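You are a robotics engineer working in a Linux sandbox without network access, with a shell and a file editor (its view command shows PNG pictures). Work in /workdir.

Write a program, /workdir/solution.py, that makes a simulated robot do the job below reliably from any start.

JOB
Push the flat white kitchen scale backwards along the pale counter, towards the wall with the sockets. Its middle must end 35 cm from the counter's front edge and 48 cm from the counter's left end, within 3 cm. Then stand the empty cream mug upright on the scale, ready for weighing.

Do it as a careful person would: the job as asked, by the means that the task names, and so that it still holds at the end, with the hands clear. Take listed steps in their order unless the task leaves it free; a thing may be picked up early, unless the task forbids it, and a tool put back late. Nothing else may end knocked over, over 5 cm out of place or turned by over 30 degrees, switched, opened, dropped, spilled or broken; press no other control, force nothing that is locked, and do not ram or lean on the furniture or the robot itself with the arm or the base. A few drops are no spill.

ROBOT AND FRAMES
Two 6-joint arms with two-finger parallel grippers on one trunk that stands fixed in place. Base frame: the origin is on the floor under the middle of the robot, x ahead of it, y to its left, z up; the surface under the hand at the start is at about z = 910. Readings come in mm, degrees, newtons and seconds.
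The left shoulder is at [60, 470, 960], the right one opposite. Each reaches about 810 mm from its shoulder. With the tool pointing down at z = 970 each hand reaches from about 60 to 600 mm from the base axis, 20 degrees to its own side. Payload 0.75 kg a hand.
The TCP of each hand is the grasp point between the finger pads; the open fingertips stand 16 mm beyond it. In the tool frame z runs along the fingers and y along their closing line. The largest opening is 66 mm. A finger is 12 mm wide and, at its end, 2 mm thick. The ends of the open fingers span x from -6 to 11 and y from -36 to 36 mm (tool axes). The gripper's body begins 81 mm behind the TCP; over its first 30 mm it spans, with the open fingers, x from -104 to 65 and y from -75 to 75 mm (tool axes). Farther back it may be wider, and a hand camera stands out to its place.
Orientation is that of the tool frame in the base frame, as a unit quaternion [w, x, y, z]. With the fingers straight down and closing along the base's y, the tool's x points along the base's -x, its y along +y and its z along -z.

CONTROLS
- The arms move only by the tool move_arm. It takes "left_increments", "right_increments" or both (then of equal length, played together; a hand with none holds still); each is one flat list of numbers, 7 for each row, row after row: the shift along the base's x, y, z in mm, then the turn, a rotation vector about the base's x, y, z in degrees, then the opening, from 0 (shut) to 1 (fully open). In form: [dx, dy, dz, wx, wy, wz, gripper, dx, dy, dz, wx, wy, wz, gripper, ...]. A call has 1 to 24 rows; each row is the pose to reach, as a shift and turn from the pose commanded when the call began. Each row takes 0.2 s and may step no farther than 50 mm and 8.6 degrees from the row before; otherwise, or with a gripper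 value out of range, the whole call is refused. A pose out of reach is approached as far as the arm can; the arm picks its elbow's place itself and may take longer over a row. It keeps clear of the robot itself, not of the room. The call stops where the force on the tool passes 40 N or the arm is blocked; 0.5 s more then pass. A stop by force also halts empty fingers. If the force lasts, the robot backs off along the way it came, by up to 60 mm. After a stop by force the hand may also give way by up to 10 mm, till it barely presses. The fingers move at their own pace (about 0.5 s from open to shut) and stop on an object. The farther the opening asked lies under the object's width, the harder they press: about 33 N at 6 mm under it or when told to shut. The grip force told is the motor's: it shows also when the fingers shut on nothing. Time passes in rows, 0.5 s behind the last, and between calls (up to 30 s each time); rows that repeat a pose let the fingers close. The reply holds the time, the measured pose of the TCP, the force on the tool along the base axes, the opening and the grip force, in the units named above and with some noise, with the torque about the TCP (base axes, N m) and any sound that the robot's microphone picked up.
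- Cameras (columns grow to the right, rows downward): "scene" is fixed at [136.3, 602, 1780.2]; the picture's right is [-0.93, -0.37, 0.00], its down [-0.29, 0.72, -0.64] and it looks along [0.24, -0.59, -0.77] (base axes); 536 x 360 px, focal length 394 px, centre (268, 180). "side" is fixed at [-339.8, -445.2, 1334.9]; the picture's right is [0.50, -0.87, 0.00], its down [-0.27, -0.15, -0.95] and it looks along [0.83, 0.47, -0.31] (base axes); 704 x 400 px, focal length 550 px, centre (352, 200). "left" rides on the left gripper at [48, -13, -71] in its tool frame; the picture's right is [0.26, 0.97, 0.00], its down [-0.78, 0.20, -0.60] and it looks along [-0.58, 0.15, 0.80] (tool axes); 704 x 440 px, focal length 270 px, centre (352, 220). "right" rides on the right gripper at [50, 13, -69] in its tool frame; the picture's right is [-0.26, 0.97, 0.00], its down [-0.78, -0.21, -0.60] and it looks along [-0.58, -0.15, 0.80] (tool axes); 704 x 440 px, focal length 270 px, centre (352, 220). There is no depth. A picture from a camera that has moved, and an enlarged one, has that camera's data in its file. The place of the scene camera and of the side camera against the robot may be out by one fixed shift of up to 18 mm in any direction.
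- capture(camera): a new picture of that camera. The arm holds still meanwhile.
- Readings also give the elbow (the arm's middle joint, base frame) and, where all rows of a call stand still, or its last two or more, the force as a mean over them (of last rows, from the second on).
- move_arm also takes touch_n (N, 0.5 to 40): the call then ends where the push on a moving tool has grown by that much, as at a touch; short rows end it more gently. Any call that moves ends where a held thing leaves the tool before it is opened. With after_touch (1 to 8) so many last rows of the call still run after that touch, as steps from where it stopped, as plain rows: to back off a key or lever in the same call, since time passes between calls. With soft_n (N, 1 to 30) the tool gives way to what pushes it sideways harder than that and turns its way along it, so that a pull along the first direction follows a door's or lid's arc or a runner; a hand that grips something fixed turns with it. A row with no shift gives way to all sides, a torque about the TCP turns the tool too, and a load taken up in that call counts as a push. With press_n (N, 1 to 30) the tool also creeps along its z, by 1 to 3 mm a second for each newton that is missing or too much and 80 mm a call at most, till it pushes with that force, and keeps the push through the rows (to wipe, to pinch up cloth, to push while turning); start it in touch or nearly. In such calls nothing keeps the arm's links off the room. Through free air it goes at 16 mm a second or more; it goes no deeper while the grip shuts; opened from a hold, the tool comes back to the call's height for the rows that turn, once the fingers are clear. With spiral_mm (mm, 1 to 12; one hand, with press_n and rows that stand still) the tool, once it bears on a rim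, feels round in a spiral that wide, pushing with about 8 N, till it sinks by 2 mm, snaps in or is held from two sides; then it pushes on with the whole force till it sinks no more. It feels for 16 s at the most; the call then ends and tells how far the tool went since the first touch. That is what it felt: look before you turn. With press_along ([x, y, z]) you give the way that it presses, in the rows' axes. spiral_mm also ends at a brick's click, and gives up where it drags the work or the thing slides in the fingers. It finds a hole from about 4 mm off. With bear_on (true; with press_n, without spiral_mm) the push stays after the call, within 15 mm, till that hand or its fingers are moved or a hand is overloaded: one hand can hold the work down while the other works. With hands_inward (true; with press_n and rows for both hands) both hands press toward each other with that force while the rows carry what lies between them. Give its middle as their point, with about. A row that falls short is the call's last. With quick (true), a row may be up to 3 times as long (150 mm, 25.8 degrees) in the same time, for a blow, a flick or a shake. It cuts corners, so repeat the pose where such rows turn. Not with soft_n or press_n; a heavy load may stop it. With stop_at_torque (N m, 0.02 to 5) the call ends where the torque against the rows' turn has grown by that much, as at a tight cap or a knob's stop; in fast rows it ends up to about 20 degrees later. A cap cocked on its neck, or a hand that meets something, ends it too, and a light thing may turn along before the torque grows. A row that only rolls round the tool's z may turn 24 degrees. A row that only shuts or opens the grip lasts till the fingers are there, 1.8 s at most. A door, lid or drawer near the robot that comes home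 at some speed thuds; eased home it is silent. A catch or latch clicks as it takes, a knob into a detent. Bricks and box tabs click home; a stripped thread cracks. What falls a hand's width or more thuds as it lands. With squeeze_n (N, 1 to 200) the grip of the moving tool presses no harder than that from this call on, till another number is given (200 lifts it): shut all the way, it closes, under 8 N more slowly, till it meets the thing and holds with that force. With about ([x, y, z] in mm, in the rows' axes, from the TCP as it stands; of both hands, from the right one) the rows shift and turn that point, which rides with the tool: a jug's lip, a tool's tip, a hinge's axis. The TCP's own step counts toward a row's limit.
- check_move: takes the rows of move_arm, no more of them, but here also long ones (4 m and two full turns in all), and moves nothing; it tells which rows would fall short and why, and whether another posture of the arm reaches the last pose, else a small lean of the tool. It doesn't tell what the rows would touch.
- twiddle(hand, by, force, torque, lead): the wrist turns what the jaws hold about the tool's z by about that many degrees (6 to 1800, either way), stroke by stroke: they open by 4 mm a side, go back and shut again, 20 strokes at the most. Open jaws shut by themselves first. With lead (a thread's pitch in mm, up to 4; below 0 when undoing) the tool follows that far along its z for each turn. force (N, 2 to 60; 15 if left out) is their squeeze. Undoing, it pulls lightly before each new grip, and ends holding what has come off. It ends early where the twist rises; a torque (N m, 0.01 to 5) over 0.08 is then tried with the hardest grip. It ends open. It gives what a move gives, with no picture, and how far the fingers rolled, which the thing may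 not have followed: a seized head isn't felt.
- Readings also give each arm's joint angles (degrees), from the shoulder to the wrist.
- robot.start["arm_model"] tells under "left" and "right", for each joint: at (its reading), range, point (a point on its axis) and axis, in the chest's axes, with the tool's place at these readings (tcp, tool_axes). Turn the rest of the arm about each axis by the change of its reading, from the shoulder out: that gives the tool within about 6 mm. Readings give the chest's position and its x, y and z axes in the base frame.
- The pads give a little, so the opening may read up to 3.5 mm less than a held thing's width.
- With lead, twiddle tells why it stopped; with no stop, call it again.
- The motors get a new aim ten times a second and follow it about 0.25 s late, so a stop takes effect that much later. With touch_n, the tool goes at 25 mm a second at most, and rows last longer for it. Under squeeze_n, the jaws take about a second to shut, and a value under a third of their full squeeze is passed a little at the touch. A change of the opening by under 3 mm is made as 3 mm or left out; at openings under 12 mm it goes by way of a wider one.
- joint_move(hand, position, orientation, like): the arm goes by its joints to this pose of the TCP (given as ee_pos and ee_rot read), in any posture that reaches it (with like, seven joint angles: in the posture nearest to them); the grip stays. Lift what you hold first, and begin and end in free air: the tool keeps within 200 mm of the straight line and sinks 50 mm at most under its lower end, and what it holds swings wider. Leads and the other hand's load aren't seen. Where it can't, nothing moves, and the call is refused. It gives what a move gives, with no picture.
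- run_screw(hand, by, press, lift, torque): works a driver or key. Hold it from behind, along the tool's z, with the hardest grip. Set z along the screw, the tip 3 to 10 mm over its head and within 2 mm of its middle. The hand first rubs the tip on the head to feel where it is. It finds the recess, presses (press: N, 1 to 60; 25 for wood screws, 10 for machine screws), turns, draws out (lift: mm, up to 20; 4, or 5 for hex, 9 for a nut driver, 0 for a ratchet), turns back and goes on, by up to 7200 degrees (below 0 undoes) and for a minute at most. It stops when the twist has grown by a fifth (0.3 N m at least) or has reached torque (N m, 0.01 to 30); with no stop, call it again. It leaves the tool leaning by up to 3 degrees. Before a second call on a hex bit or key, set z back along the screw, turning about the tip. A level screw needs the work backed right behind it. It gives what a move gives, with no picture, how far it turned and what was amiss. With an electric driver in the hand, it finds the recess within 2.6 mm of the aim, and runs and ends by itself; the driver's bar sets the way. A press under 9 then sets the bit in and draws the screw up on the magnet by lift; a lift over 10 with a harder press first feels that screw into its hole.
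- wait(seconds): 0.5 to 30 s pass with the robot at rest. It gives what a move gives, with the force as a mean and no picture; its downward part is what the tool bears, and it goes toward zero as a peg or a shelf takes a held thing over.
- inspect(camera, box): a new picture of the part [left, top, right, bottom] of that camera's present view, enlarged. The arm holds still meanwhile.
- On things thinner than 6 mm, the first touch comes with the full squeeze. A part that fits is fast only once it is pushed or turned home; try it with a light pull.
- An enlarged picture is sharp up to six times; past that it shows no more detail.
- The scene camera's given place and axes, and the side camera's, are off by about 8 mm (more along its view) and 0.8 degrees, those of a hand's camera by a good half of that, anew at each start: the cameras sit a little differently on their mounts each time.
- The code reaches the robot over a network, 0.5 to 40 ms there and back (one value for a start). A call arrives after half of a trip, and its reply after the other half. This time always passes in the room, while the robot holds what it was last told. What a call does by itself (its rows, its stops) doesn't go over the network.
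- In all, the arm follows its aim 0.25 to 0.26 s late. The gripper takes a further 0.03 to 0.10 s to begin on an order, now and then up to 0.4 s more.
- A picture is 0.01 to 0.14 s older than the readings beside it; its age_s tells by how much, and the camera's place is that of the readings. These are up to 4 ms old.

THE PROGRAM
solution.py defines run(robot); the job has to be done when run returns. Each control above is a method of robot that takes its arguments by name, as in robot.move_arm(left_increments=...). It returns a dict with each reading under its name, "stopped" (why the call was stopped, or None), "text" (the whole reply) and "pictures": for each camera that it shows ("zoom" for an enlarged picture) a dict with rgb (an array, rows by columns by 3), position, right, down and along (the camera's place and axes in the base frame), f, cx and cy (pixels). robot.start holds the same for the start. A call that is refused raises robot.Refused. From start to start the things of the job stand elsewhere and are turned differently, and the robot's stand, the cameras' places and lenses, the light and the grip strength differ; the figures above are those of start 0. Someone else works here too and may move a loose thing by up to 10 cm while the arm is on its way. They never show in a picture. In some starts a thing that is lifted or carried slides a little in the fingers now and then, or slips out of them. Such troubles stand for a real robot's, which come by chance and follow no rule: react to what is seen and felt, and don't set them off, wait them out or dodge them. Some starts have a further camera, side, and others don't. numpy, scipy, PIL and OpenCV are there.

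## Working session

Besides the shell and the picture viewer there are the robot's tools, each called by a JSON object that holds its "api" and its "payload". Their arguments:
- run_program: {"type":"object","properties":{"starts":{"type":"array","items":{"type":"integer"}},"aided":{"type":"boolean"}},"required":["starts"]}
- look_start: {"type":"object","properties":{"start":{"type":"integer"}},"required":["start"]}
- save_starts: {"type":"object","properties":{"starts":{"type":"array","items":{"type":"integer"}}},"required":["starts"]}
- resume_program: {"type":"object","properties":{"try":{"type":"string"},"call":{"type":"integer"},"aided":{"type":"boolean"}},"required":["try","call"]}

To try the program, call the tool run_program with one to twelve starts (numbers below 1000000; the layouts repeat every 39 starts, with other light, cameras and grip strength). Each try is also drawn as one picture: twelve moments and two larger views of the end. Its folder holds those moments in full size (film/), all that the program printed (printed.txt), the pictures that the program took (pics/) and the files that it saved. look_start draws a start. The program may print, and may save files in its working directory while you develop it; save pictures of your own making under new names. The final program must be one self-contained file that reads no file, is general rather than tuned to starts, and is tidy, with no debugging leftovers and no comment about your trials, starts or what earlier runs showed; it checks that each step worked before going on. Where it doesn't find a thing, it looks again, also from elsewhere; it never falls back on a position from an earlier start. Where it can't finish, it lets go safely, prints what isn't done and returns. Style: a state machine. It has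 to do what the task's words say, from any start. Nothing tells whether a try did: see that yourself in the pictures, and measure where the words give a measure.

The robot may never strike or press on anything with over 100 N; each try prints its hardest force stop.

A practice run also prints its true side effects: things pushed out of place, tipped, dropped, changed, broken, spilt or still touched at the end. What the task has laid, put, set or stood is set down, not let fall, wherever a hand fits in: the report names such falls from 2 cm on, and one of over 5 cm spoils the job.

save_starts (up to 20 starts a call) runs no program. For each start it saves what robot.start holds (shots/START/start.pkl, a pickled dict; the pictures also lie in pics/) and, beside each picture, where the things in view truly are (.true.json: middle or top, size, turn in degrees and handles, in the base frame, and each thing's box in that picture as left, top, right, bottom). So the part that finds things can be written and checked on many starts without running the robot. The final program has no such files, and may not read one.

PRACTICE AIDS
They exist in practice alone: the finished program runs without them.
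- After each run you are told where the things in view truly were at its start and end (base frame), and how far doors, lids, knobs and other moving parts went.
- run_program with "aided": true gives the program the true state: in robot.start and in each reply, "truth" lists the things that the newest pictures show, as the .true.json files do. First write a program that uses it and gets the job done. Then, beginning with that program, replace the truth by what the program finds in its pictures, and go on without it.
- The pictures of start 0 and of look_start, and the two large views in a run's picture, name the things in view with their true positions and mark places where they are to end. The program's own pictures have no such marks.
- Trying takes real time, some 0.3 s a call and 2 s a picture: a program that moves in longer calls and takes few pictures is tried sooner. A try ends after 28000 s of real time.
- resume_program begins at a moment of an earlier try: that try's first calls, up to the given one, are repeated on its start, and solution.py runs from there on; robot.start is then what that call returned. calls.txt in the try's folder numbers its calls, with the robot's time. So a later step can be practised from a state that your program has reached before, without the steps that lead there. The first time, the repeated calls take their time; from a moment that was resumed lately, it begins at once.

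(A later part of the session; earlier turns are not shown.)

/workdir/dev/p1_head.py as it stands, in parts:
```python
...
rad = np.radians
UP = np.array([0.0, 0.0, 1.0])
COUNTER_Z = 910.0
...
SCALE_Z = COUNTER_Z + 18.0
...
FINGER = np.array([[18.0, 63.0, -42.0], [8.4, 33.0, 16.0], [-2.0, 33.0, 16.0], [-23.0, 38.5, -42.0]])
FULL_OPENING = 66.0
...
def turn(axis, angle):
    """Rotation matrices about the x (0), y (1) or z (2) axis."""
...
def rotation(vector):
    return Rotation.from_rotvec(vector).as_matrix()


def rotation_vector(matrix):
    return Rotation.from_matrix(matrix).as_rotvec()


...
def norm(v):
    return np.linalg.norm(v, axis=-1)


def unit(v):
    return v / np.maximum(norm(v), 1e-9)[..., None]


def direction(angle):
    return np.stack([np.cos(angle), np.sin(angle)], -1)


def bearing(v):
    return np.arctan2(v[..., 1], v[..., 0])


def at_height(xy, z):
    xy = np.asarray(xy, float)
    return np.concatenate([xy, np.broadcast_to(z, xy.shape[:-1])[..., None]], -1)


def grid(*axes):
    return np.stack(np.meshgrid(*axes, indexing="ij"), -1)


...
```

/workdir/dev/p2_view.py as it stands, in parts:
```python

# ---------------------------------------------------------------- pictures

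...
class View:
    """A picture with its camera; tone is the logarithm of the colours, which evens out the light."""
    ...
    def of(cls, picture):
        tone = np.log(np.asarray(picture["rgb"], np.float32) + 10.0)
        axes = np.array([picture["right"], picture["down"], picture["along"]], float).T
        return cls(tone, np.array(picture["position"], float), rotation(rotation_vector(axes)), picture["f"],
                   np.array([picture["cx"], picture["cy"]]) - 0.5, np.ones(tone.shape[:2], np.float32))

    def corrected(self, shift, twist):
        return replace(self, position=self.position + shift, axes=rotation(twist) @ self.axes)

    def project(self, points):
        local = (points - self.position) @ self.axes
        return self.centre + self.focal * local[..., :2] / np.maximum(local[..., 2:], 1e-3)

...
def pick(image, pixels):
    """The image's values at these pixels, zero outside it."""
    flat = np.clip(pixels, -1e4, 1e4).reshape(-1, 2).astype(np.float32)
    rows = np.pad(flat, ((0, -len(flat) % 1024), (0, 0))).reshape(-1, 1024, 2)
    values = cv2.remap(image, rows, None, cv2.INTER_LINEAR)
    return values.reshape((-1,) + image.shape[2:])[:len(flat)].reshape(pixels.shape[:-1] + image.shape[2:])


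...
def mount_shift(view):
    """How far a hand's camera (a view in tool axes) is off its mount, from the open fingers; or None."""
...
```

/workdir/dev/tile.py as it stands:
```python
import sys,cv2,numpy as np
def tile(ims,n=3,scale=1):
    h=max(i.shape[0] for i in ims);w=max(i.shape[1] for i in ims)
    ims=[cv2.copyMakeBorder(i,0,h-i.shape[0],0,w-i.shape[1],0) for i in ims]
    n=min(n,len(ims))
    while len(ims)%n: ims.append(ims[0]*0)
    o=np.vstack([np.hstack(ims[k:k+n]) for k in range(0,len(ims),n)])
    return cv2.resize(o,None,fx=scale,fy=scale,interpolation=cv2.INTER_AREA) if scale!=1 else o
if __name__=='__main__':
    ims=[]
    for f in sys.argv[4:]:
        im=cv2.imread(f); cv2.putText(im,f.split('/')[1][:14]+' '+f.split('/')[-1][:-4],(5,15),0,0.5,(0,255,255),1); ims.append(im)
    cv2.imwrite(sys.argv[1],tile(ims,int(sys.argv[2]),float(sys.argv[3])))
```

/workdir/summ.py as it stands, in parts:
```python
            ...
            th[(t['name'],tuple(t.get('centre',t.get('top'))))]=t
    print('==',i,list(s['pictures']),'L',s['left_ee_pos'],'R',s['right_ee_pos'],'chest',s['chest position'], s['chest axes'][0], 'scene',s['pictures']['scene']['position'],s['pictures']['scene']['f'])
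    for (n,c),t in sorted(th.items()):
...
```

```bash
cd /workdir; cat > dev/p6_arm.py <<'E'

# ---------------------------------------------------------------- the arms

def tool_axes(heading, tilt):
    """Fingers closing level, pointing along the heading and leaning by tilt from straight down."""
    return turn(2, heading) @ turn(1, np.pi - np.asarray(tilt, float))


def box_edges(low, high, spacing=14.0):
    corners = grid(*zip(low, high)).reshape(-1, 3)
    return np.unique(np.concatenate([np.linspace(a, b, 2 + int(norm(b - a) / spacing))
                                     for a in corners for b in corners if (a < b).sum() == 1 and (a <= b).all()]), axis=0)


def finger_points(opening):
    tip, root = box_edges([-2, 0, 16], [9, 2, 17]), box_edges([-25, 6, -43], [29, 29, -42], 60)
    points = np.concatenate([np.linspace(tip, root, 5).reshape(-1, 3), box_edges([-20, 7, -76], [20, 29, -60], 60)])
    points = points + [0, opening / 2, 0]
    return np.concatenate([points, points * [1, -1, 1]])


def body_points(camera):
    return np.concatenate([box_edges([-20, -76, -100], [22, 76, -78], 20), box_edges(camera - 12, camera + 12, 30),
                           box_edges([-104, -22, -135], [-30, 22, -92], 40), box_edges([-30, -30, -215], [30, 30, -130], 90)])


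def placed(points, position, axes):
    """Points given in tool axes, for each of the tool's poses."""
    return np.asarray(position)[..., None, :] + points @ np.swapaxes(axes, -1, -2)


class Arm:
    """One arm's geometry. Joints: waist, shoulder, elbow, forearm roll, wrist pitch, wrist roll."""
    PLAY = rad([0.3, 0.45, 0.45, 0.6, 0.6, 0.6])

    def __init__(self, name, start):
        model = start["arm_model"][name]
        points = np.array(model["point"]) + start["chest position"]
        upper = points[3] - points[1]
        self.name, self.side = name, 1 if name == "left" else -1
        self.shoulder = points[1]
        self.upper, self.fore = norm(upper), norm(points[5] - points[3])
        self.hand = norm(np.array(model["tcp"]) - model["point"][5])
        self.crank = np.arccos(upper[2] / self.upper) * np.sign(upper[0]) - rad(model["at"][1])
        self.limits = rad(np.delete(model["range"], 2, 0))
        self.limits[4, 0] = rad(10)
        self.lag = np.zeros(6)
        self.opening = FULL_OPENING
        self.read(start)
        camera = View.of(start["pictures"][name])
        self.camera = replace(camera, position=(camera.position - self.position) @ self.axes, axes=self.axes.T @ camera.axes)
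        self.mount_shift = None
        self.body = body_points(self.camera.position)

    def read(self, reply):
        w, x, y, z = reply[self.name + "_ee_rot"]
        self.position = np.array(reply[self.name + "_ee_pos"], float)
        self.axes = Rotation.from_quat([x, y, z, w]).as_matrix()
        self.width = reply[self.name + "_width"]
        self.force = np.array(reply[self.name + "_force"], float)
        self.joints = self.solve(self.position, self.axes)[0]

    def hull(self, opening=FULL_OPENING):
        return np.concatenate([finger_points(opening), self.body])

    def arm_joints(self, wrist):
        """The first three joints for a place of the wrist, and the reach left over there."""
        d = wrist - self.shoulder
        full = self.upper + self.fore
        length = np.clip(norm(d), 60.0, full - 0.1)
        inner = np.arccos((self.upper ** 2 + length ** 2 - self.fore ** 2) / (2 * self.upper * length))
        bend = np.arccos((length ** 2 - self.upper ** 2 - self.fore ** 2) / (2 * self.upper * self.fore))
        lean = np.arctan2(norm(d[..., :2]), d[..., 2]) - inner
        return np.stack([bearing(d), lean - self.crank, bend + self.crank], -1), full - norm(d)

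    def solve(self, position, axes):
        """Joints for tool poses, and the room they leave: mm of reach or degrees to a joint's end."""
        first, spare = self.arm_joints(position - self.hand * axes[..., 2])
        m = np.swapaxes(turn(2, first[..., 0]) @ turn(1, first[..., 1] + first[..., 2]), -1, -2) @ axes
        last = np.stack([np.arctan2(m[..., 1, 2], m[..., 0, 2]), np.arccos(np.clip(m[..., 2, 2], -1, 1)),
                         np.arctan2(m[..., 2, 1], -m[..., 2, 0])], -1)
        joints = np.concatenate([first, last], -1)
        ends = np.degrees(np.minimum(joints - self.limits[:, 0], self.limits[:, 1] - joints).min(-1))
        return joints, np.minimum(spare, 3 * ends)

    def pose(self, joints):
        q = np.moveaxis(joints, -1, 0)
        waist = turn(2, q[0])
        fore = waist @ turn(1, q[1] + q[2])
        axes = fore @ turn(2, q[3]) @ turn(1, q[4]) @ turn(2, q[5])
        elbow = self.shoulder + self.upper * (waist @ turn(1, q[1] + self.crank))[..., 2]
        return elbow + self.fore * fore[..., 2] + self.hand * axes[..., 2], axes

    def line(self, position, axes, step=25.0):
        """Joints along a straight way to a pose."""
        twist = rotation_vector(axes @ self.axes.T)
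        count = int(np.ceil(max(norm(position - self.position) / step, norm(twist) / rad(step / 6), 1)))
        share = np.arange(1, count + 1)[:, None] / count
        return self.solve(self.position + share * (position - self.position), rotation(share * twist) @ self.axes)[0]

    def swing(self, position, axes, floor):
        """Joints along a way through the air on which the hand stays over the floor."""
        goal, hull = self.solve(position, axes)[0], self.hull()
        share = np.linspace(0, 1, 200)[:, None]
        wrist = (1 - share) * (self.position - self.hand * self.axes[:, 2]) + share * (position - self.hand * axes[:, 2])
        joints = self.joints + share * (goal - self.joints)
        joints[:, :3] = self.arm_joints(wrist)[0]
        lowest = placed(hull, *self.pose(joints))[..., 2].min(1)
        least = np.minimum(floor, np.minimum(lowest[0] + 400 * share[:, 0], lowest[-1] + 400 * (1 - share[:, 0])))
        joints[:, :3] = self.arm_joints(wrist + np.maximum(least - lowest, 0)[:, None] * UP)[0]
        places, turns = self.pose(joints)
        effort = np.maximum(norm(np.diff(places, axis=0)) / 36, norm(rotation_vector(turns[1:] @ turns[:-1].swapaxes(1, 2))) / rad(6))
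        effort = np.concatenate([[0], np.cumsum(effort + 1e-9)])
        count = int(np.ceil(effort[-1])) + 1
        marks = np.minimum(np.arange(1, count + 1) - 0.5, count - 1) / (count - 1) * effort[-1]
        return np.stack([np.interp(marks, effort, column) for column in joints.T], -1)

    def rows(self, path, opening):
        """Rows of move_arm for a path, each joint led by the play that its friction leaves."""
        origin, origin_axes = self.pose(self.joints + self.lag)
        rows, last = [], self.joints
        for joints in path:
            self.lag = np.clip(self.lag + 8 * (joints - last), -self.PLAY, self.PLAY)
            position, axes = self.pose(joints + self.lag)
            rows += [*(position - origin), *np.degrees(rotation_vector(axes @ origin_axes.T)), opening / FULL_OPENING]
            last = joints
        return [float(v) for v in rows]

    def in_tool_axes(self, view):
        return replace(view, position=(view.position - self.position) @ self.axes, axes=self.axes.T @ view.axes)

    def free_picture(self, view, opening, slack):
        """One where a picture (a view in tool axes) isn't covered by the fingers."""
        free = np.ones(view.free.shape, np.uint8)
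        for side in (1, -1):
            finger = FINGER + [0, (opening - FULL_OPENING) / 2, 0]
            points = np.concatenate([finger, finger[[0, 3]] + [[6, 0, -6], [0, 25, -30]], finger[:1] + [[0, 0, -25]]])
            outline = cv2.convexHull(np.clip(view.project(points * [1, side, 1]), -2e4, 2e4).astype(np.int32))
            cv2.fillConvexPoly(free, outline, 0)
        return cv2.erode(free, np.ones((2 * slack + 1,) * 2, np.uint8)).astype(np.float32)

    def margins(self, positions, axes, points):
        """How many pixels these points would lie from the fingers and the picture's border, for each pose."""
        camera = self.camera.corrected(np.zeros(3) if self.mount_shift is None else self.mount_shift, np.zeros(3))
        free = np.pad(self.free_picture(camera, FULL_OPENING, 0)[1:-1, 1:-1], 1).astype(np.uint8)
        room = cv2.distanceTransform(free, cv2.DIST_L2, 3)
        return pick(room, camera.project((points - positions[:, None]) @ axes))

    def lookouts(self, target, low, high, count=60000):
        """Poses in reach with the camera in a box, looking more or less at the target."""
        random = np.random.default_rng(0)
        eyes = random.uniform(low, high, (count, 3))
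        along = unit(unit(target - eyes) + random.normal(0, 0.25, (count, 3)))
        right = unit(np.cross(along, at_height(direction(random.uniform(-np.pi, np.pi, count)), 0.0)))
        axes = np.stack([right, np.cross(along, right), along], -1) @ self.camera.axes.T
        positions = eyes - axes @ self.camera.position
        joints, spare = self.solve(positions, axes)
        keep = (spare > 15) & (np.abs(joints[:, 3]) < rad(75)) & (np.abs(joints[:, 5]) < rad(140))
        return positions[keep], axes[keep]

E
cat > dev/harness.py <<'E'

# ======== development only
import pickle, traceback
np.set_printoptions(precision=1,suppress=True,linewidth=200)
class Spy:
    def __init__(s,robot): s._r=robot; s.start=robot.start; s.Refused=robot.Refused; s.log=[('start',{},robot.start)]; s.truth={}; s.note(robot.start)
    def note(s,r):
        for t in r.get('truth') or []:
            n=t['name']
            if n=='mug': n='blue' if abs(t['yaw']-90)<3 and t['centre'][1]>s.truth.get('cream',{'centre':[0,1e9]})['centre'][1]+30 or s.isblue(t,r) else 'cream'
            s.truth[n]=t
    def isblue(s,t,r):
        m=[u for u in r['truth'] if u['name']=='mug']
        if 'blue' in s.truth: return np.hypot(*(np.array(t['centre'])-s.truth['blue']['centre'])[:2])<15
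        return len(m)==2 and t['centre'][1]==max(u['centre'][1] for u in m)
    def __getattr__(s,n):
        f=getattr(s._r,n)
        def g(**k):
            r=f(**k); s.log.append((n,k,r)); s.note(r); return r
        return g
    def mark(s,tag,**k): s.log.append(('mark',dict(tag=tag,**k),{}))
    def save(s): pickle.dump(s.log,open('log.pkl','wb'))
E
cat > dev/exp1.py <<'E'
def run(robot):
    robot=Spy(robot)
    try: exp(robot)
    finally: robot.save()
def exp(robot):
    arms={n:Arm(n,robot.start) for n in('left','right')}
    for a in arms.values(): a.mount_shift=mount_shift(a.camera); a.true=np.zeros(6)
    def move(a,path):
        path=list(path)+[path[-1]]
        while path:
            part,path=path[:24],path[24:]
            q0,l0=a.joints,a.lag
            r=robot.move_arm(**{a.name+'_increments':a.rows(part,66)})
            for b in arms.values(): b.read(r)
            a.true=a.true+(part[-1]+a.lag-q0-l0)-(a.joints-q0)
            robot.mark('lag',arm=a.name,true=a.true,sign=a.lag/a.PLAY)
            if r['stopped'] or 'out of reach' in r['text']: print(r['text'][-500:])
        print(a.name,'err',a.position-a.pose(part[-1])[0],'lag',np.round(np.degrees(a.true)*10),np.round(a.lag/a.PLAY),'t',r['clock'])
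    def park(a): move(a,a.swing(np.array([270,a.side*480,1130.]),tool_axes(0,rad(10)),1050))
    T=robot.truth
    top=T['tea counter worktop']; corner=np.array([280,top['top'][1]+750]); sc=np.array(T['kitchen scale']['centre'][:2]); mug=np.array(T['cream']['centre'][:2])
    def look(a,must,wish,low,high,tag,avoid=None):
        P,A=a.lookouts(must.mean(0),low,high)
        m=a.margins(P,A,must).min(1); k=m>5; P,A,m=P[k],A[k],m[k]
        h=placed(a.hull(),P,A); k=(h[...,2].min(1)>1050)&(h[...,0].max(1)<520); P,A,m=P[k],A[k],m[k]
        if not len(P): print('no view',tag); return
        eye=P+A@a.camera.position; d=must-eye[:,None]
        cost=np.maximum(30-m,0)/10+(norm(d)**2/-d[...,2]).mean(1)/200-2*(a.margins(P,A,wish)>15).mean(1)
        if avoid is not None: cost+=5*(norm(eye-avoid)<110)
        k=np.argmin(cost); print(tag,len(P),'eye',eye[k],'margin',m[k],'cost',cost[k],np.degrees(a.solve(P[k],A[k])[0]))
        move(a,a.swing(P[k],A[k],1050)); robot.mark(tag,arm=a.name); robot.capture(camera=a.name)
        return eye[k]
    L,R=arms['left'],arms['right']
    park(R)
    marks=at_height(sc+np.array([[-98,32],[-98,-66],[-74,32],[-74,-66],[92,20],[92,-20]]),SCALE_Z)
    must=np.concatenate([marks,at_height(corner+np.array([[0,0],[80,0],[0,-150]]),COUNTER_Z)])
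    wish=at_height(corner+np.array([[0,-250],[0,-350],[0,-450],[150,0],[220,0]]),COUNTER_Z)
    e=look(L,must,wish,[200,sc[1],1100],[420,corner[1],1450],'survey')
    look(L,must,wish,[200,sc[1],1100],[420,corner[1],1450],'survey',e)
    ring=np.concatenate([at_height(mug+80*direction(np.arange(8)*np.pi/4),980),at_height(mug+42*direction(np.arange(8)*np.pi/4),910)])
    look(L,ring,ring,[150,mug[1]-200,1100],[480,mug[1]+200,1350],'mug')
    park(L)
    look(R,must,wish,[200,sc[1]-100,1100],[420,corner[1],1450],'survey')
    look(R,ring,ring,[150,mug[1]-200,1100],[480,mug[1]+200,1350],'mug')
E
cat dev/p1_head.py dev/p2_view.py dev/p3_scale.py dev/p6_arm.py dev/harness.py dev/exp1.py > solution.py
python3 - <<'E'
import pickle
exec(open('solution.py').read())
s=pickle.load(open('shots/2/start.pkl','rb'))
ims=[]
for n in('left','right'):
    a=Arm(n,s); print(np.degrees(a.joints),s[n+'_joint angles'],a.pose(a.joints)[0]-a.position,a.upper,a.fore,a.hand,np.degrees(a.crank),a.hull().shape)
    sh=mount_shift(a.camera)
    f=a.free_picture(a.camera.corrected(sh,np.zeros(3)),66,3)
    im=(255*(s['pictures'][n]['rgb'][...,::-1]/255)**.5).astype(np.uint8); im[f<.5,2]+=70; ims.append(im)
cv2.imwrite('v/a.png',np.hstack(ims))
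E
```

```text
[-60.1  14.8  62.    0.  104.  -59.9] [60.0, 14.9, 0.0, 61.9, 0.0, 104.0, 59.9] [-0.  0.  0.] 305.8345140758316 300.0644430784827 199.71932805815266 11.21777411075002 (180, 3)
[ 59.8  12.6  65.3   0.1 103.   59.8] [59.9, 12.5, 0.0, 65.3, 0.0, 103.0, 59.8] [-0. -0.  0.] 305.84342399338914 300.0920192207717 199.81931838538534 11.223005450013128 (180, 3)
```

View /workdir/v/a.png

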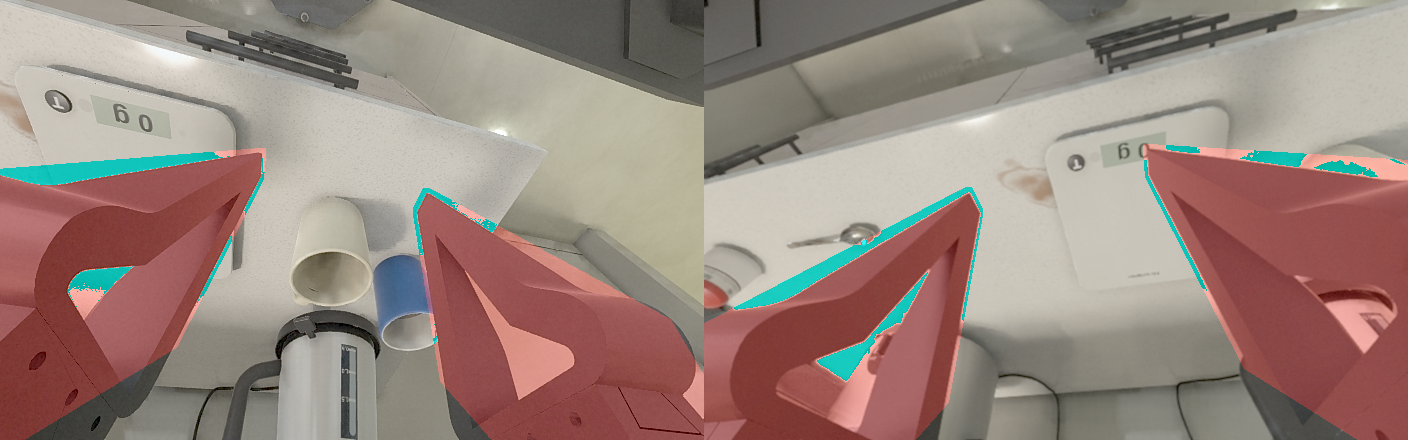

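```bash
cd /workdir; python3 - <<'E'
s=open('dev/p6_arm.py').read()
s=s.replace("points = np.concatenate([finger, finger[[0, 3]] + [[6, 0, -6], [0, 25, -30]], finger[:1] + [[0, 0, -25]]])","points = np.concatenate([finger, finger[[0, 0, 3, 3]] + [[4, 0, -4], [0, 0, -25], [-2, 0, -6], [5, 0, -50]]])")
open('dev/p6_arm.py','w').write(s)
E
cat dev/p1_head.py dev/p2_view.py dev/p3_scale.py dev/p6_arm.py dev/harness.py dev/exp1.py > solution.py
```

```text
(no output)
```

{"api": "run_program", "payload": {"starts": [1,6,14], "aided": true}}

```text
start 1: the program ran to its end; ended at 37 s after 15 calls; force stops 0; side effects: none; picture: runs/005_start1/film.png
truly, at the start (base frame, mm): kitchen scale middle [443.0, -26.0, 919.0], turned -90.0 degrees; tea counter worktop top [579.0, -400.0, 910.0], turned -90.0 degrees; mug middle [397.0, 129.0, 957.0], turned -165.0 degrees; kitchen scale tare button middle [357.0, -81.0, 929.0], slid to -0.0 (shut 0.0, open 2.0); teaspoon middle [370.0, -450.0, 917.0], turned 90.0 degrees; mug middle [500.0, 268.0, 957.0], turned 90.0 degrees; kettle switch middle [573.0, 133.0, 948.0], turned to 0.0 degrees (shut 0.0, open 14.0); electric cooking pot heat dial middle [553.0, -460.0, 962.0], turned to 210.0 degrees (shut 210.0, open 0.0); kettle lid middle [671.0, 185.0, 1125.0], turned to -0.0 degrees (shut 0.0, open 82.0); top tea counter drawer middle [516.0, 38.0, 787.0], slid to 0.0 (shut 0.0, open 475.0); kettle middle [670.0, 157.0, 1024.0], turned -90.0 degrees
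truly, at the end (base frame, mm): kitchen scale middle [443.0, -26.0, 919.0], turned -90.0 degrees; tea counter worktop top [579.0, -400.0, 910.0], turned -90.0 degrees; mug middle [397.0, 129.0, 957.0], turned -165.0 degrees; kitchen scale tare button middle [357.0, -81.0, 929.0], slid to -0.0 (shut 0.0, open 2.0); mug middle [500.0, 268.0, 957.0], turned 90.0 degrees; kettle switch middle [573.0, 133.0, 948.0], turned to 0.0 degrees (shut 0.0, open 14.0); kettle lid middle [671.0, 185.0, 1125.0], turned to -0.0 degrees (shut 0.0, open 82.0); kettle middle [670.0, 157.0, 1024.0], turned -90.0 degrees; kettle base middle [670.0, 188.0, 921.0], turned -90.0 degrees
truly, parts that move: kitchen scale tare button slides from 0 (shut) to 2 (open) mm: -0 at the start, -0 to -0 on the way, -0 at the end; kettle switch turns from 0 (shut) to 14 (open) degrees: 0 at the start, 0 to 0 on the way, 0 at the end; electric cooking pot heat dial turns from 210 (shut) to 0 (open) degrees: 210 at the start, 210 to 210 on the way, 210 at the end; kettle lid turns from 0 (shut) to 82 (open) degrees: -0 at the start, -0 to -0 on the way, -0 at the end; top tea counter drawer slides from 0 (shut) to 475 (open) mm: 0 at the start, 0 to 0 on the way, 0 at the end; dial turns from 0 (shut) to 355 (open) degrees: 0 at the start, 0 to 0 on the way, 0 at the end
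right err [2.5 0.1 3.2] lag [ 12. -12.  16. -11. -12.  10.] [-1. -1.  1.  1. -1. -1.] t 3.1
survey 893 eye [ 320.1  197.  1305.3] margin 37.662823 cost 0.6350749846627859 [ -32.9  -11.2   81.1  -29.6   80.3 -124. ]
left err [ 3.9 -2.1 -1. ] lag [  8. -15.  17. -17.  -9.  13.] [ 1. -1.  1. -1. -1. -1.] t 7.5
survey 893 eye [ 389.1  104.5 1247.3] margin 25.06875 cost 0.6848824494024326 [ -38.2   11.6   62.6  -29.5   84.5 -133.4]
left err [-7.   1.1  1.4] lag [  7.   2.   1. -20.  -2.  15.] [-1.  1. -1. -1.  1. -1.] t 9.4
mug 5329 eye [ 344.6  156.  1201.3] margin 30.709217 cost -0.5618178641714349 [-58.2  -9.7 110.   58.8  33.2 118.2]
left err [-1.2 -0.1  1. ] lag [-12. -29.  57.  94. -53. -99.] [-1. -1.  1.  1. -1.  1.] t 22.7
left err [ 0.  -1.3  3.1] lag [  4. -36.  79.  72. -83. -84.] [ 1.  1. -1. -1.  1. -1.] t 31.4
survey 461 eye [ 272.4  -37.9 1255.8] margin 32.148514 cost 0.5578426584135348 [49.5 12.2 65.4 42.4 77.9 90.2]
right err [-4.   2.7 -4.6] lag [ 10.  -9.  12.  -1. -18.   2.] [ 1.  1. -1.  1. -1.  1.] t 35.4
mug 1460 eye [ 266.4   74.3 1175.6] margin 30.470446 cost -0.30339771813336514 [58.7 30.  52.9 36.5 61.  79.2]
right err [ 2.1 -3.2 -5.5] lag [ 13.  -7.   1. -12. -18.   8.] [ 1.  1. -1. -1. -1. -1.] t 37.3

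start 6: the program ran to its end; ended at 24 s after 12 calls; force stops 0; side effects: none; picture: runs/005_start6/film.png
truly, at the start (base frame, mm): kitchen scale middle [451.0, -201.0, 919.0], turned -90.0 degrees; tea counter worktop top [579.0, -400.0, 910.0], turned -90.0 degrees; mug middle [350.0, -38.0, 957.0], turned -8.0 degrees; kitchen scale tare button middle [365.0, -256.0, 929.0], slid to -0.0 (shut 0.0, open 2.0); teaspoon middle [370.0, -450.0, 917.0], turned 90.0 degrees; electric cooking pot heat dial middle [553.0, -460.0, 962.0], turned to 210.0 degrees (shut 210.0, open 0.0); mug middle [430.0, 154.0, 957.0], turned 90.0 degrees; dial middle [380.0, -620.0, 958.0], turned to 0.0 degrees (shut 0.0, open 355.0); kitchen timer middle [380.0, -620.0, 927.0], turned -90.0 degrees; kettle lid middle [671.0, 185.0, 1125.0], turned to -0.0 degrees (shut 0.0, open 82.0); kettle switch middle [573.0, 133.0, 948.0], turned to 0.0 degrees (shut 0.0, open 14.0); electric cooking pot lid middle [683.0, -460.0, 1125.0], turned -90.0 degrees; kettle middle [670.0, 157.0, 1024.0], turned -90.0 degrees; kettle base middle [670.0, 188.0, 921.0], turned -90.0 degrees; electric cooking pot middle [683.0, -460.0, 1005.0], turned -90.0 degrees
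truly, at the end (base frame, mm): kitchen scale middle [451.0, -201.0, 919.0], turned -90.0 degrees; tea counter worktop top [579.0, -400.0, 910.0], turned -90.0 degrees; mug middle [350.0, -38.0, 957.0], turned -8.0 degrees; kitchen scale tare button middle [365.0, -256.0, 929.0], slid to -0.0 (shut 0.0, open 2.0); mug middle [430.0, 154.0, 957.0], turned 90.0 degrees; kettle switch middle [573.0, 133.0, 948.0], turned to 0.0 degrees (shut 0.0, open 14.0); kettle lid middle [671.0, 185.0, 1125.0], turned to -0.0 degrees (shut 0.0, open 82.0); top tea counter drawer middle [516.0, 38.0, 787.0], slid to 0.0 (shut 0.0, open 475.0); teaspoon middle [370.0, -450.0, 917.0], turned 90.0 degrees; kettle middle [670.0, 157.0, 1024.0], turned -90.0 degrees
truly, parts that move: kitchen scale tare button slides from 0 (shut) to 2 (open) mm: -0 at the start, -0 to -0 on the way, -0 at the end; electric cooking pot heat dial turns from 210 (shut) to 0 (open) degrees: 210 at the start, 210 to 210 on the way, 210 at the end; dial turns from 0 (shut) to 355 (open) degrees: 0 at the start, 0 to 0 on the way, 0 at the end; kettle lid turns from 0 (shut) to 82 (open) degrees: -0 at the start, -0 to -0 on the way, -0 at the end; kettle switch turns from 0 (shut) to 14 (open) degrees: 0 at the start, 0 to 0 on the way, 0 at the end; top tea counter drawer slides from 0 (shut) to 475 (open) mm: 0 at the start, 0 to 0 on the way, 0 at the end
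right err [1.5 1.1 0.7] lag [ 5. -7.  7. -6. -6.  7.] [-1. -1.  1.  1. -1. -1.] t 2.4
survey 314 eye [ 389.1  191.4 1354.9] margin 31.097187 cost 1.6101203851684063 [ -23.9    8.3   52.3  -50.2   96.5 -126.4]
left err [ 2.4 -2.7 -0. ] lag [  1. -11.  22. -12. -17.  15.] [-1.  1. -1. -1. -1. -1.] t 7.0
survey 314 eye [ 225.2  129.7 1384. ] margin 28.888748 cost 1.7793041132283425 [ -56.    -9.6   65.5  -11.6   75.9 -126.9]
left err [ 2.9 -2.7 -4.6] lag [  5. -27.  29. -11. -19.  16.] [-1. -1. -0.  1. -1.  1.] t 9.5
mug 2271 eye [ 452.6   24.5 1210.3] margin 31.53736 cost -0.3124732865512454 [ -38.3   28.9   56.4  -63.4   65.  -122. ]
left err [-3.9  4.8  1.5] lag [ 11.   5. -13. -15.  -4.  10.] [ 1.  1. -1. -1. -1.  1.] t 12.6
left err [-3.6  3.3  3.3] lag [  9. -13.   4. -11. -17.   3.] [ 1. -1. -0.  1.  1.  1.] t 17.9
survey 643 eye [ 403.4 -166.5 1318.4] margin 35.1261 cost 1.032374306380591 [ 24.4  17.4  49.2  57.4  98.2 100.7]
right err [-3.2 -1.6 -1.3] lag [  9.  -9.  19.  -4. -19.  -5.] [ 1.  1. -1.  1.  1.  1.] t 22.2
mug 3408 eye [ 358.9 -110.1 1226.9] margin 33.77566 cost -0.41670509021820745 [33.1 15.7 74.8 67.6 86.2 74.9]
right err [ 5.2  3.2 -7.2] lag [ 10. -17.  25.  -7. -20. -10.] [ 1.  1.  1.  1. -1. -1.] t 24.1

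start 14: the program ran to its end; ended at 24 s after 12 calls; force stops 0; side effects: none; picture: runs/005_start14/film.png
truly, at the start (base frame, mm): kitchen scale middle [366.0, 29.0, 919.0], turned -90.0 degrees; tea counter worktop top [579.0, -200.0, 910.0], turned -90.0 degrees; mug middle [343.0, 203.0, 957.0], turned -180.0 degrees; kitchen scale tare button middle [280.0, -26.0, 929.0], slid to -0.0 (shut 0.0, open 2.0); teaspoon middle [370.0, -250.0, 917.0], turned 90.0 degrees; mug middle [430.0, 370.0, 957.0], turned 90.0 degrees; kettle switch middle [573.0, 333.0, 948.0], turned to 0.0 degrees (shut 0.0, open 14.0); electric cooking pot heat dial middle [553.0, -260.0, 962.0], turned to 210.0 degrees (shut 210.0, open 0.0); dial middle [380.0, -420.0, 958.0], turned to 0.0 degrees (shut 0.0, open 355.0); top tea counter drawer middle [516.0, 238.0, 787.0], slid to 0.0 (shut 0.0, open 475.0); kitchen timer middle [380.0, -420.0, 927.0], turned -90.0 degrees; kettle lid middle [671.0, 385.0, 1125.0], turned to -0.0 degrees (shut 0.0, open 82.0); kettle middle [670.0, 357.0, 1024.0], turned -90.0 degrees; electric cooking pot lid middle [683.0, -260.0, 1125.0], turned -90.0 degrees
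truly, at the end (base frame, mm): kitchen scale middle [366.0, 29.0, 919.0], turned -90.0 degrees; tea counter worktop top [579.0, -200.0, 910.0], turned -90.0 degrees; mug middle [343.0, 203.0, 957.0], turned -180.0 degrees; kitchen scale tare button middle [280.0, -26.0, 929.0], slid to -0.0 (shut 0.0, open 2.0); mug middle [430.0, 370.0, 957.0], turned 90.0 degrees; kettle switch middle [573.0, 333.0, 948.0], turned to 0.0 degrees (shut 0.0, open 14.0); kettle lid middle [671.0, 385.0, 1125.0], turned to -0.0 degrees (shut 0.0, open 82.0); teaspoon middle [370.0, -250.0, 917.0], turned 90.0 degrees; top tea counter drawer middle [516.0, 238.0, 787.0], slid to 0.0 (shut 0.0, open 475.0); kettle middle [670.0, 357.0, 1024.0], turned -90.0 degrees
truly, parts that move: kitchen scale tare button slides from 0 (shut) to 2 (open) mm: -0 at the start, -0 to -0 on the way, -0 at the end; kettle switch turns from 0 (shut) to 14 (open) degrees: 0 at the start, 0 to 0 on the way, 0 at the end; electric cooking pot heat dial turns from 210 (shut) to 0 (open) degrees: 210 at the start, 210 to 210 on the way, 210 at the end; dial turns from 0 (shut) to 355 (open) degrees: 0 at the start, 0 to 0 on the way, 0 at the end; top tea counter drawer slides from 0 (shut) to 475 (open) mm: 0 at the start, 0 to 0 on the way, 0 at the end; kettle lid turns from 0 (shut) to 82 (open) degrees: -0 at the start, -0 to -0 on the way, -0 at the end; induction plate heat dial turns from 210 (shut) to 0 (open) degrees: 210 at the start, 210 to 210 on the way, 210 at the end
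right err [ 2.1 -1.1  6.4] lag [ 20. -11.  17. -16. -15.  20.] [-1. -1.  0.  1. -1. -1.] t 3.6
survey 466 eye [ 270.6  131.4 1370.1] margin 42.288612 cost 0.961131631072659 [ -52.9    3.9   43.1   -6.1  104.5 -138.9]
left err [-2.4 -2.4  0.3] lag [  7. -16.  32. -15. -24.   2.] [-1.  1. -1. -1.  1. -1.] t 7.6
survey 466 eye [ 315.7  272.8 1380.4] margin 39.274387 cost 1.0474684025947272 [ -19.4  -10.1   62.4  -35.6  104.1 -130.9]
left err [7.7 0.6 0.4] lag [  5. -34.  48. -11. -32.   9.] [ 1. -1.  1. -1. -1.  1.] t 9.6
mug 5097 eye [ 301.7  221.4 1224.4] margin 37.214867 cost -0.48646220676165863 [-24.2 -14.2 105.3 -53.1  75.1 -82.9]
left err [-6.1  1.3  1.1] lag [  0. -11.  35.  -7. -27.  12.] [-1.  1.  1. -1. -1.  1.] t 11.9
left err [-1.8  5.3  0.9] lag [-10. -26.  33.   6. -29.  -9.] [ 1. -1. -1.  1.  1.  1.] t 16.1
survey 160 eye [ 347.5   16.3 1265.6] margin 30.998238 cost 0.9411675306928253 [ 53.5  16.9  61.4  30.9  50.4 135.7]
right err [-3.1  3.4 -6.2] lag [ 24. -10.  17. -21. -26.  19.] [ 1.  1. -1.  1. -1.  1.] t 21.3
mug 586 eye [ 244.2   98.1 1191.2] margin 34.685104 cost -0.24707091670667447 [61.7 32.1 49.6 41.6 57.  80.8]
right err [-2.8 -2.2 -2.2] lag [ 26.  -7.   9. -30. -19.  24.] [ 1.  1. -1.  1.  1. -1.] t 24.3
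```

```bash
cd /workdir; cat > dev/lag.py <<'E'
import pickle,sys
exec(open('solution.py').read().split('# ======== development only')[0])
np.set_printoptions(precision=1,suppress=True,linewidth=200)
for d in sys.argv[1:]:
    L=pickle.load(open(d+'/log.pkl','rb')); s=L[0][2]
    for n in('left','right'):
        a=Arm(n,s); P,A=a.position.copy(),a.axes.copy(); print(d,n); t=0; q=a.joints
        for name,k,r in L[1:]:
            if name=='move_arm' and n+'_increments' in k:
                rows=np.array(k[n+'_increments']).reshape(-1,7); row=rows[-1]; P=P+row[:3]; A=rotation(rad(row[3:6]))@A
                a.read(r); print('  lag',np.degrees(a.solve(P,A)[0]-a.joints)*10,'dq',np.degrees(a.joints-q).round(),'p',P-a.position,'F',a.force,len(rows),round(r['clock']-t,1),'' if abs(r[n+'_joint angles'][5]-np.degrees(a.joints[4]))<3 else 'FLIP'); q=a.joints
            t=r.get('clock',t)
E
python3 dev/lag.py runs/005_start1 runs/005_start6 runs/005_start14;  python3 dev/tile.py v/a.png 3 0.9 $(ls runs/005_start*/pics/*.png | grep -v /000)
```

```text
runs/005_start1 left
  lag [  6.5 -15.3  17.5 -16.2 -10.9  12.3] dq [ 26. -23.  21. -28. -28. -66.] p [-4.3  2.4  3. ] F [11.5 -9.4 13.4] 19 4.4 
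  lag [  3.6  -1.6  10.6 -16.8 -10.5  14. ] dq [ -5.  21. -17.  -1.   4.  -8.] p [-0.3 -2.3 -1.1] F [-14.6  13.1 -14.3] 6 1.9 
  lag [ -7.9 -14.8   8.5  16.6  -9.7 -12.3] dq [ -7. -10.  24.  39. -22. 122.] p [-3.   0.8  8.5] F [ 12.8 -12.9   8.6] 24 5.6 
  lag [ -1.4 -18.4  21.7  28.9 -28.9 -24.3] dq [-10.  -8.  16.  33. -21. 108.] p [-3.2  1.3  7.3] F [  9.6 -14.3   5. ] 24 5.3 
  lag [  3.9 -14.7  16.1  23.5 -27.8 -24.6] dq [-3. -2.  7. 14. -9. 24.] p [-2.8  1.2  5.9] F [  7.9 -14.5   3.3] 8 2.4 
  lag [-13.8 -11.2   8.9  18.2 -12.1 -28.6] dq [ 33. -21.   2. -38.  45. -78.] p [-0.3 -0.8  3. ] F [  1.1  -0.6 -10.3] 24 5.4 
  lag [-12.4   1.8   5.3   9.7  -7.9 -16.2] dq [ 26.  -1.  -6. -18.  19. -41.] p [ 2.3 -1.1 -3.1] F [ -7.1  -2.2 -12.1] 14 3.3 
runs/005_start1 right
  lag [ 11.8 -12.2  15.6 -10.6 -12.1  10.1] dq [-55. -40.  34.   2.  -4. -55.] p [-2.6  0.9 -3.7] F [ 9.6  0.4 10.1] 11 3.1 
  lag [ -4.7   4.5  -2.9  18.5   0.8 -13.1] dq [ 55.  45. -41.  39. -18.  97.] p [0.7 1.9 2. ] F [-11.5 -15.9 -11. ] 17 4.0 
  lag [ -0.6   6.7 -15.6   8.3   3.7  -8.8] dq [  8.  17. -11.  -5. -18. -15.] p [0.1 3.5 4.8] F [-12.6 -21.7  -8.8] 6 1.9 
runs/005_start6 left
  lag [  1.4 -11.2  22.3 -11.7 -17.3  14.8] dq [ -25.   13.  -36.  -50.   -0. -129.] p [-1.7 -1.6  1.5] F [-15.9   8.  -17.1] 20 4.6 
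  lag [  3.3 -23.9  19.3 -12.3 -19.4   9.6] dq [-32. -19.  16.  39. -22.   3.] p [-6.1  6.6  9.2] F [ 6.7 -7.6  8.9] 9 2.5 
  lag [  4.1  -1.9   8.1 -23.5 -10.9  24.1] dq [ 18.  35.  -5. -54. -13.   4.] p [3.9 0.4 3.8] F [-16.1  12.6  -6.3] 12 3.1 
  lag [-0.5 -6.3  0.7  2.  -2.5  1.5] dq [ 42. -59.  45.  64.  35. 125.] p [-1.2  0.4  2. ] F [ 2.4 -2.2 -9.2] 24 5.3 
runs/005_start6 right
  lag [ 5.5 -7.3  7.4 -6.5 -6.   7. ] dq [-41. -26.  17.   2.  -2. -42.] p [-1.6 -0.1 -1.2] F [8.8 1.6 7. ] 8 2.4 
  lag [  0.2  -0.1   7.5  12.9  -5.4 -10. ] dq [ 29.  51. -59.  55.   5. 108.] p [-0.9  2.6  0.4] F [-12.8  -6.5  -8.4] 17 4.3 
  lag [  1.   -4.1   7.5  14.5  -0.5 -15.3] dq [  8.  -2.  28.  11. -15. -29.] p [-3.5  0.9  3.9] F [9.1 4.8 5.4] 6 1.9 
runs/005_start14 left
  lag [  7.4 -14.4  28.7 -15.6 -20.6   2.3] dq [ -5.   4. -40.  -5.   8. -90.] p [-0.5  0.1 -1.8] F [-10.   14.4 -23.6] 17 4.0 
  lag [  8.7 -20.3  27.  -14.5 -14.2  14.1] dq [ 35. -15.  22. -31.  -4.   9.] p [-5.8  1.9  1.2] F [12.7 -5.6 17.3] 7 2.0 
  lag [  1.6   8.9   5.9 -12.5  -0.7  19.4] dq [ -6.  -6.  45. -18. -29.  47.] p [ 1.5 -2.3 -5.3] F [1.4 1.5 7.4] 8 2.3 
  lag [-16.1  -6.7   3.3  12.1  -7.7 -13.5] dq [ 29. -17.  -0.  53.  23.  88.] p [ 0.1 -1.6  1.1] F [ 1.4  0.2 -9.1] 18 4.2 
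runs/005_start14 right
  lag [ 20.3 -10.6  17.2 -16.2 -14.6  19.6] dq [-66. -54.  53.   3. -11. -67.] p [-1.6  2.1 -5.1] F [5.9 0.7 5.1] 14 3.6 
  lag [ -3.1  -1.7  11.4  29.5 -15.7 -28.4] dq [ 59.  50. -45.  29. -45. 143.] p [-0.3  2.3  0.8] F [-10.6 -15.3  -9.9] 23 5.2 
  lag [ -1.7   8.2 -11.3  12.9   8.8 -14. ] dq [  8.  14. -10.  11.   6. -58.] p [-1.2  1.9  0.3] F [-11.2 -21.4  -8.7] 12 3.0 
```

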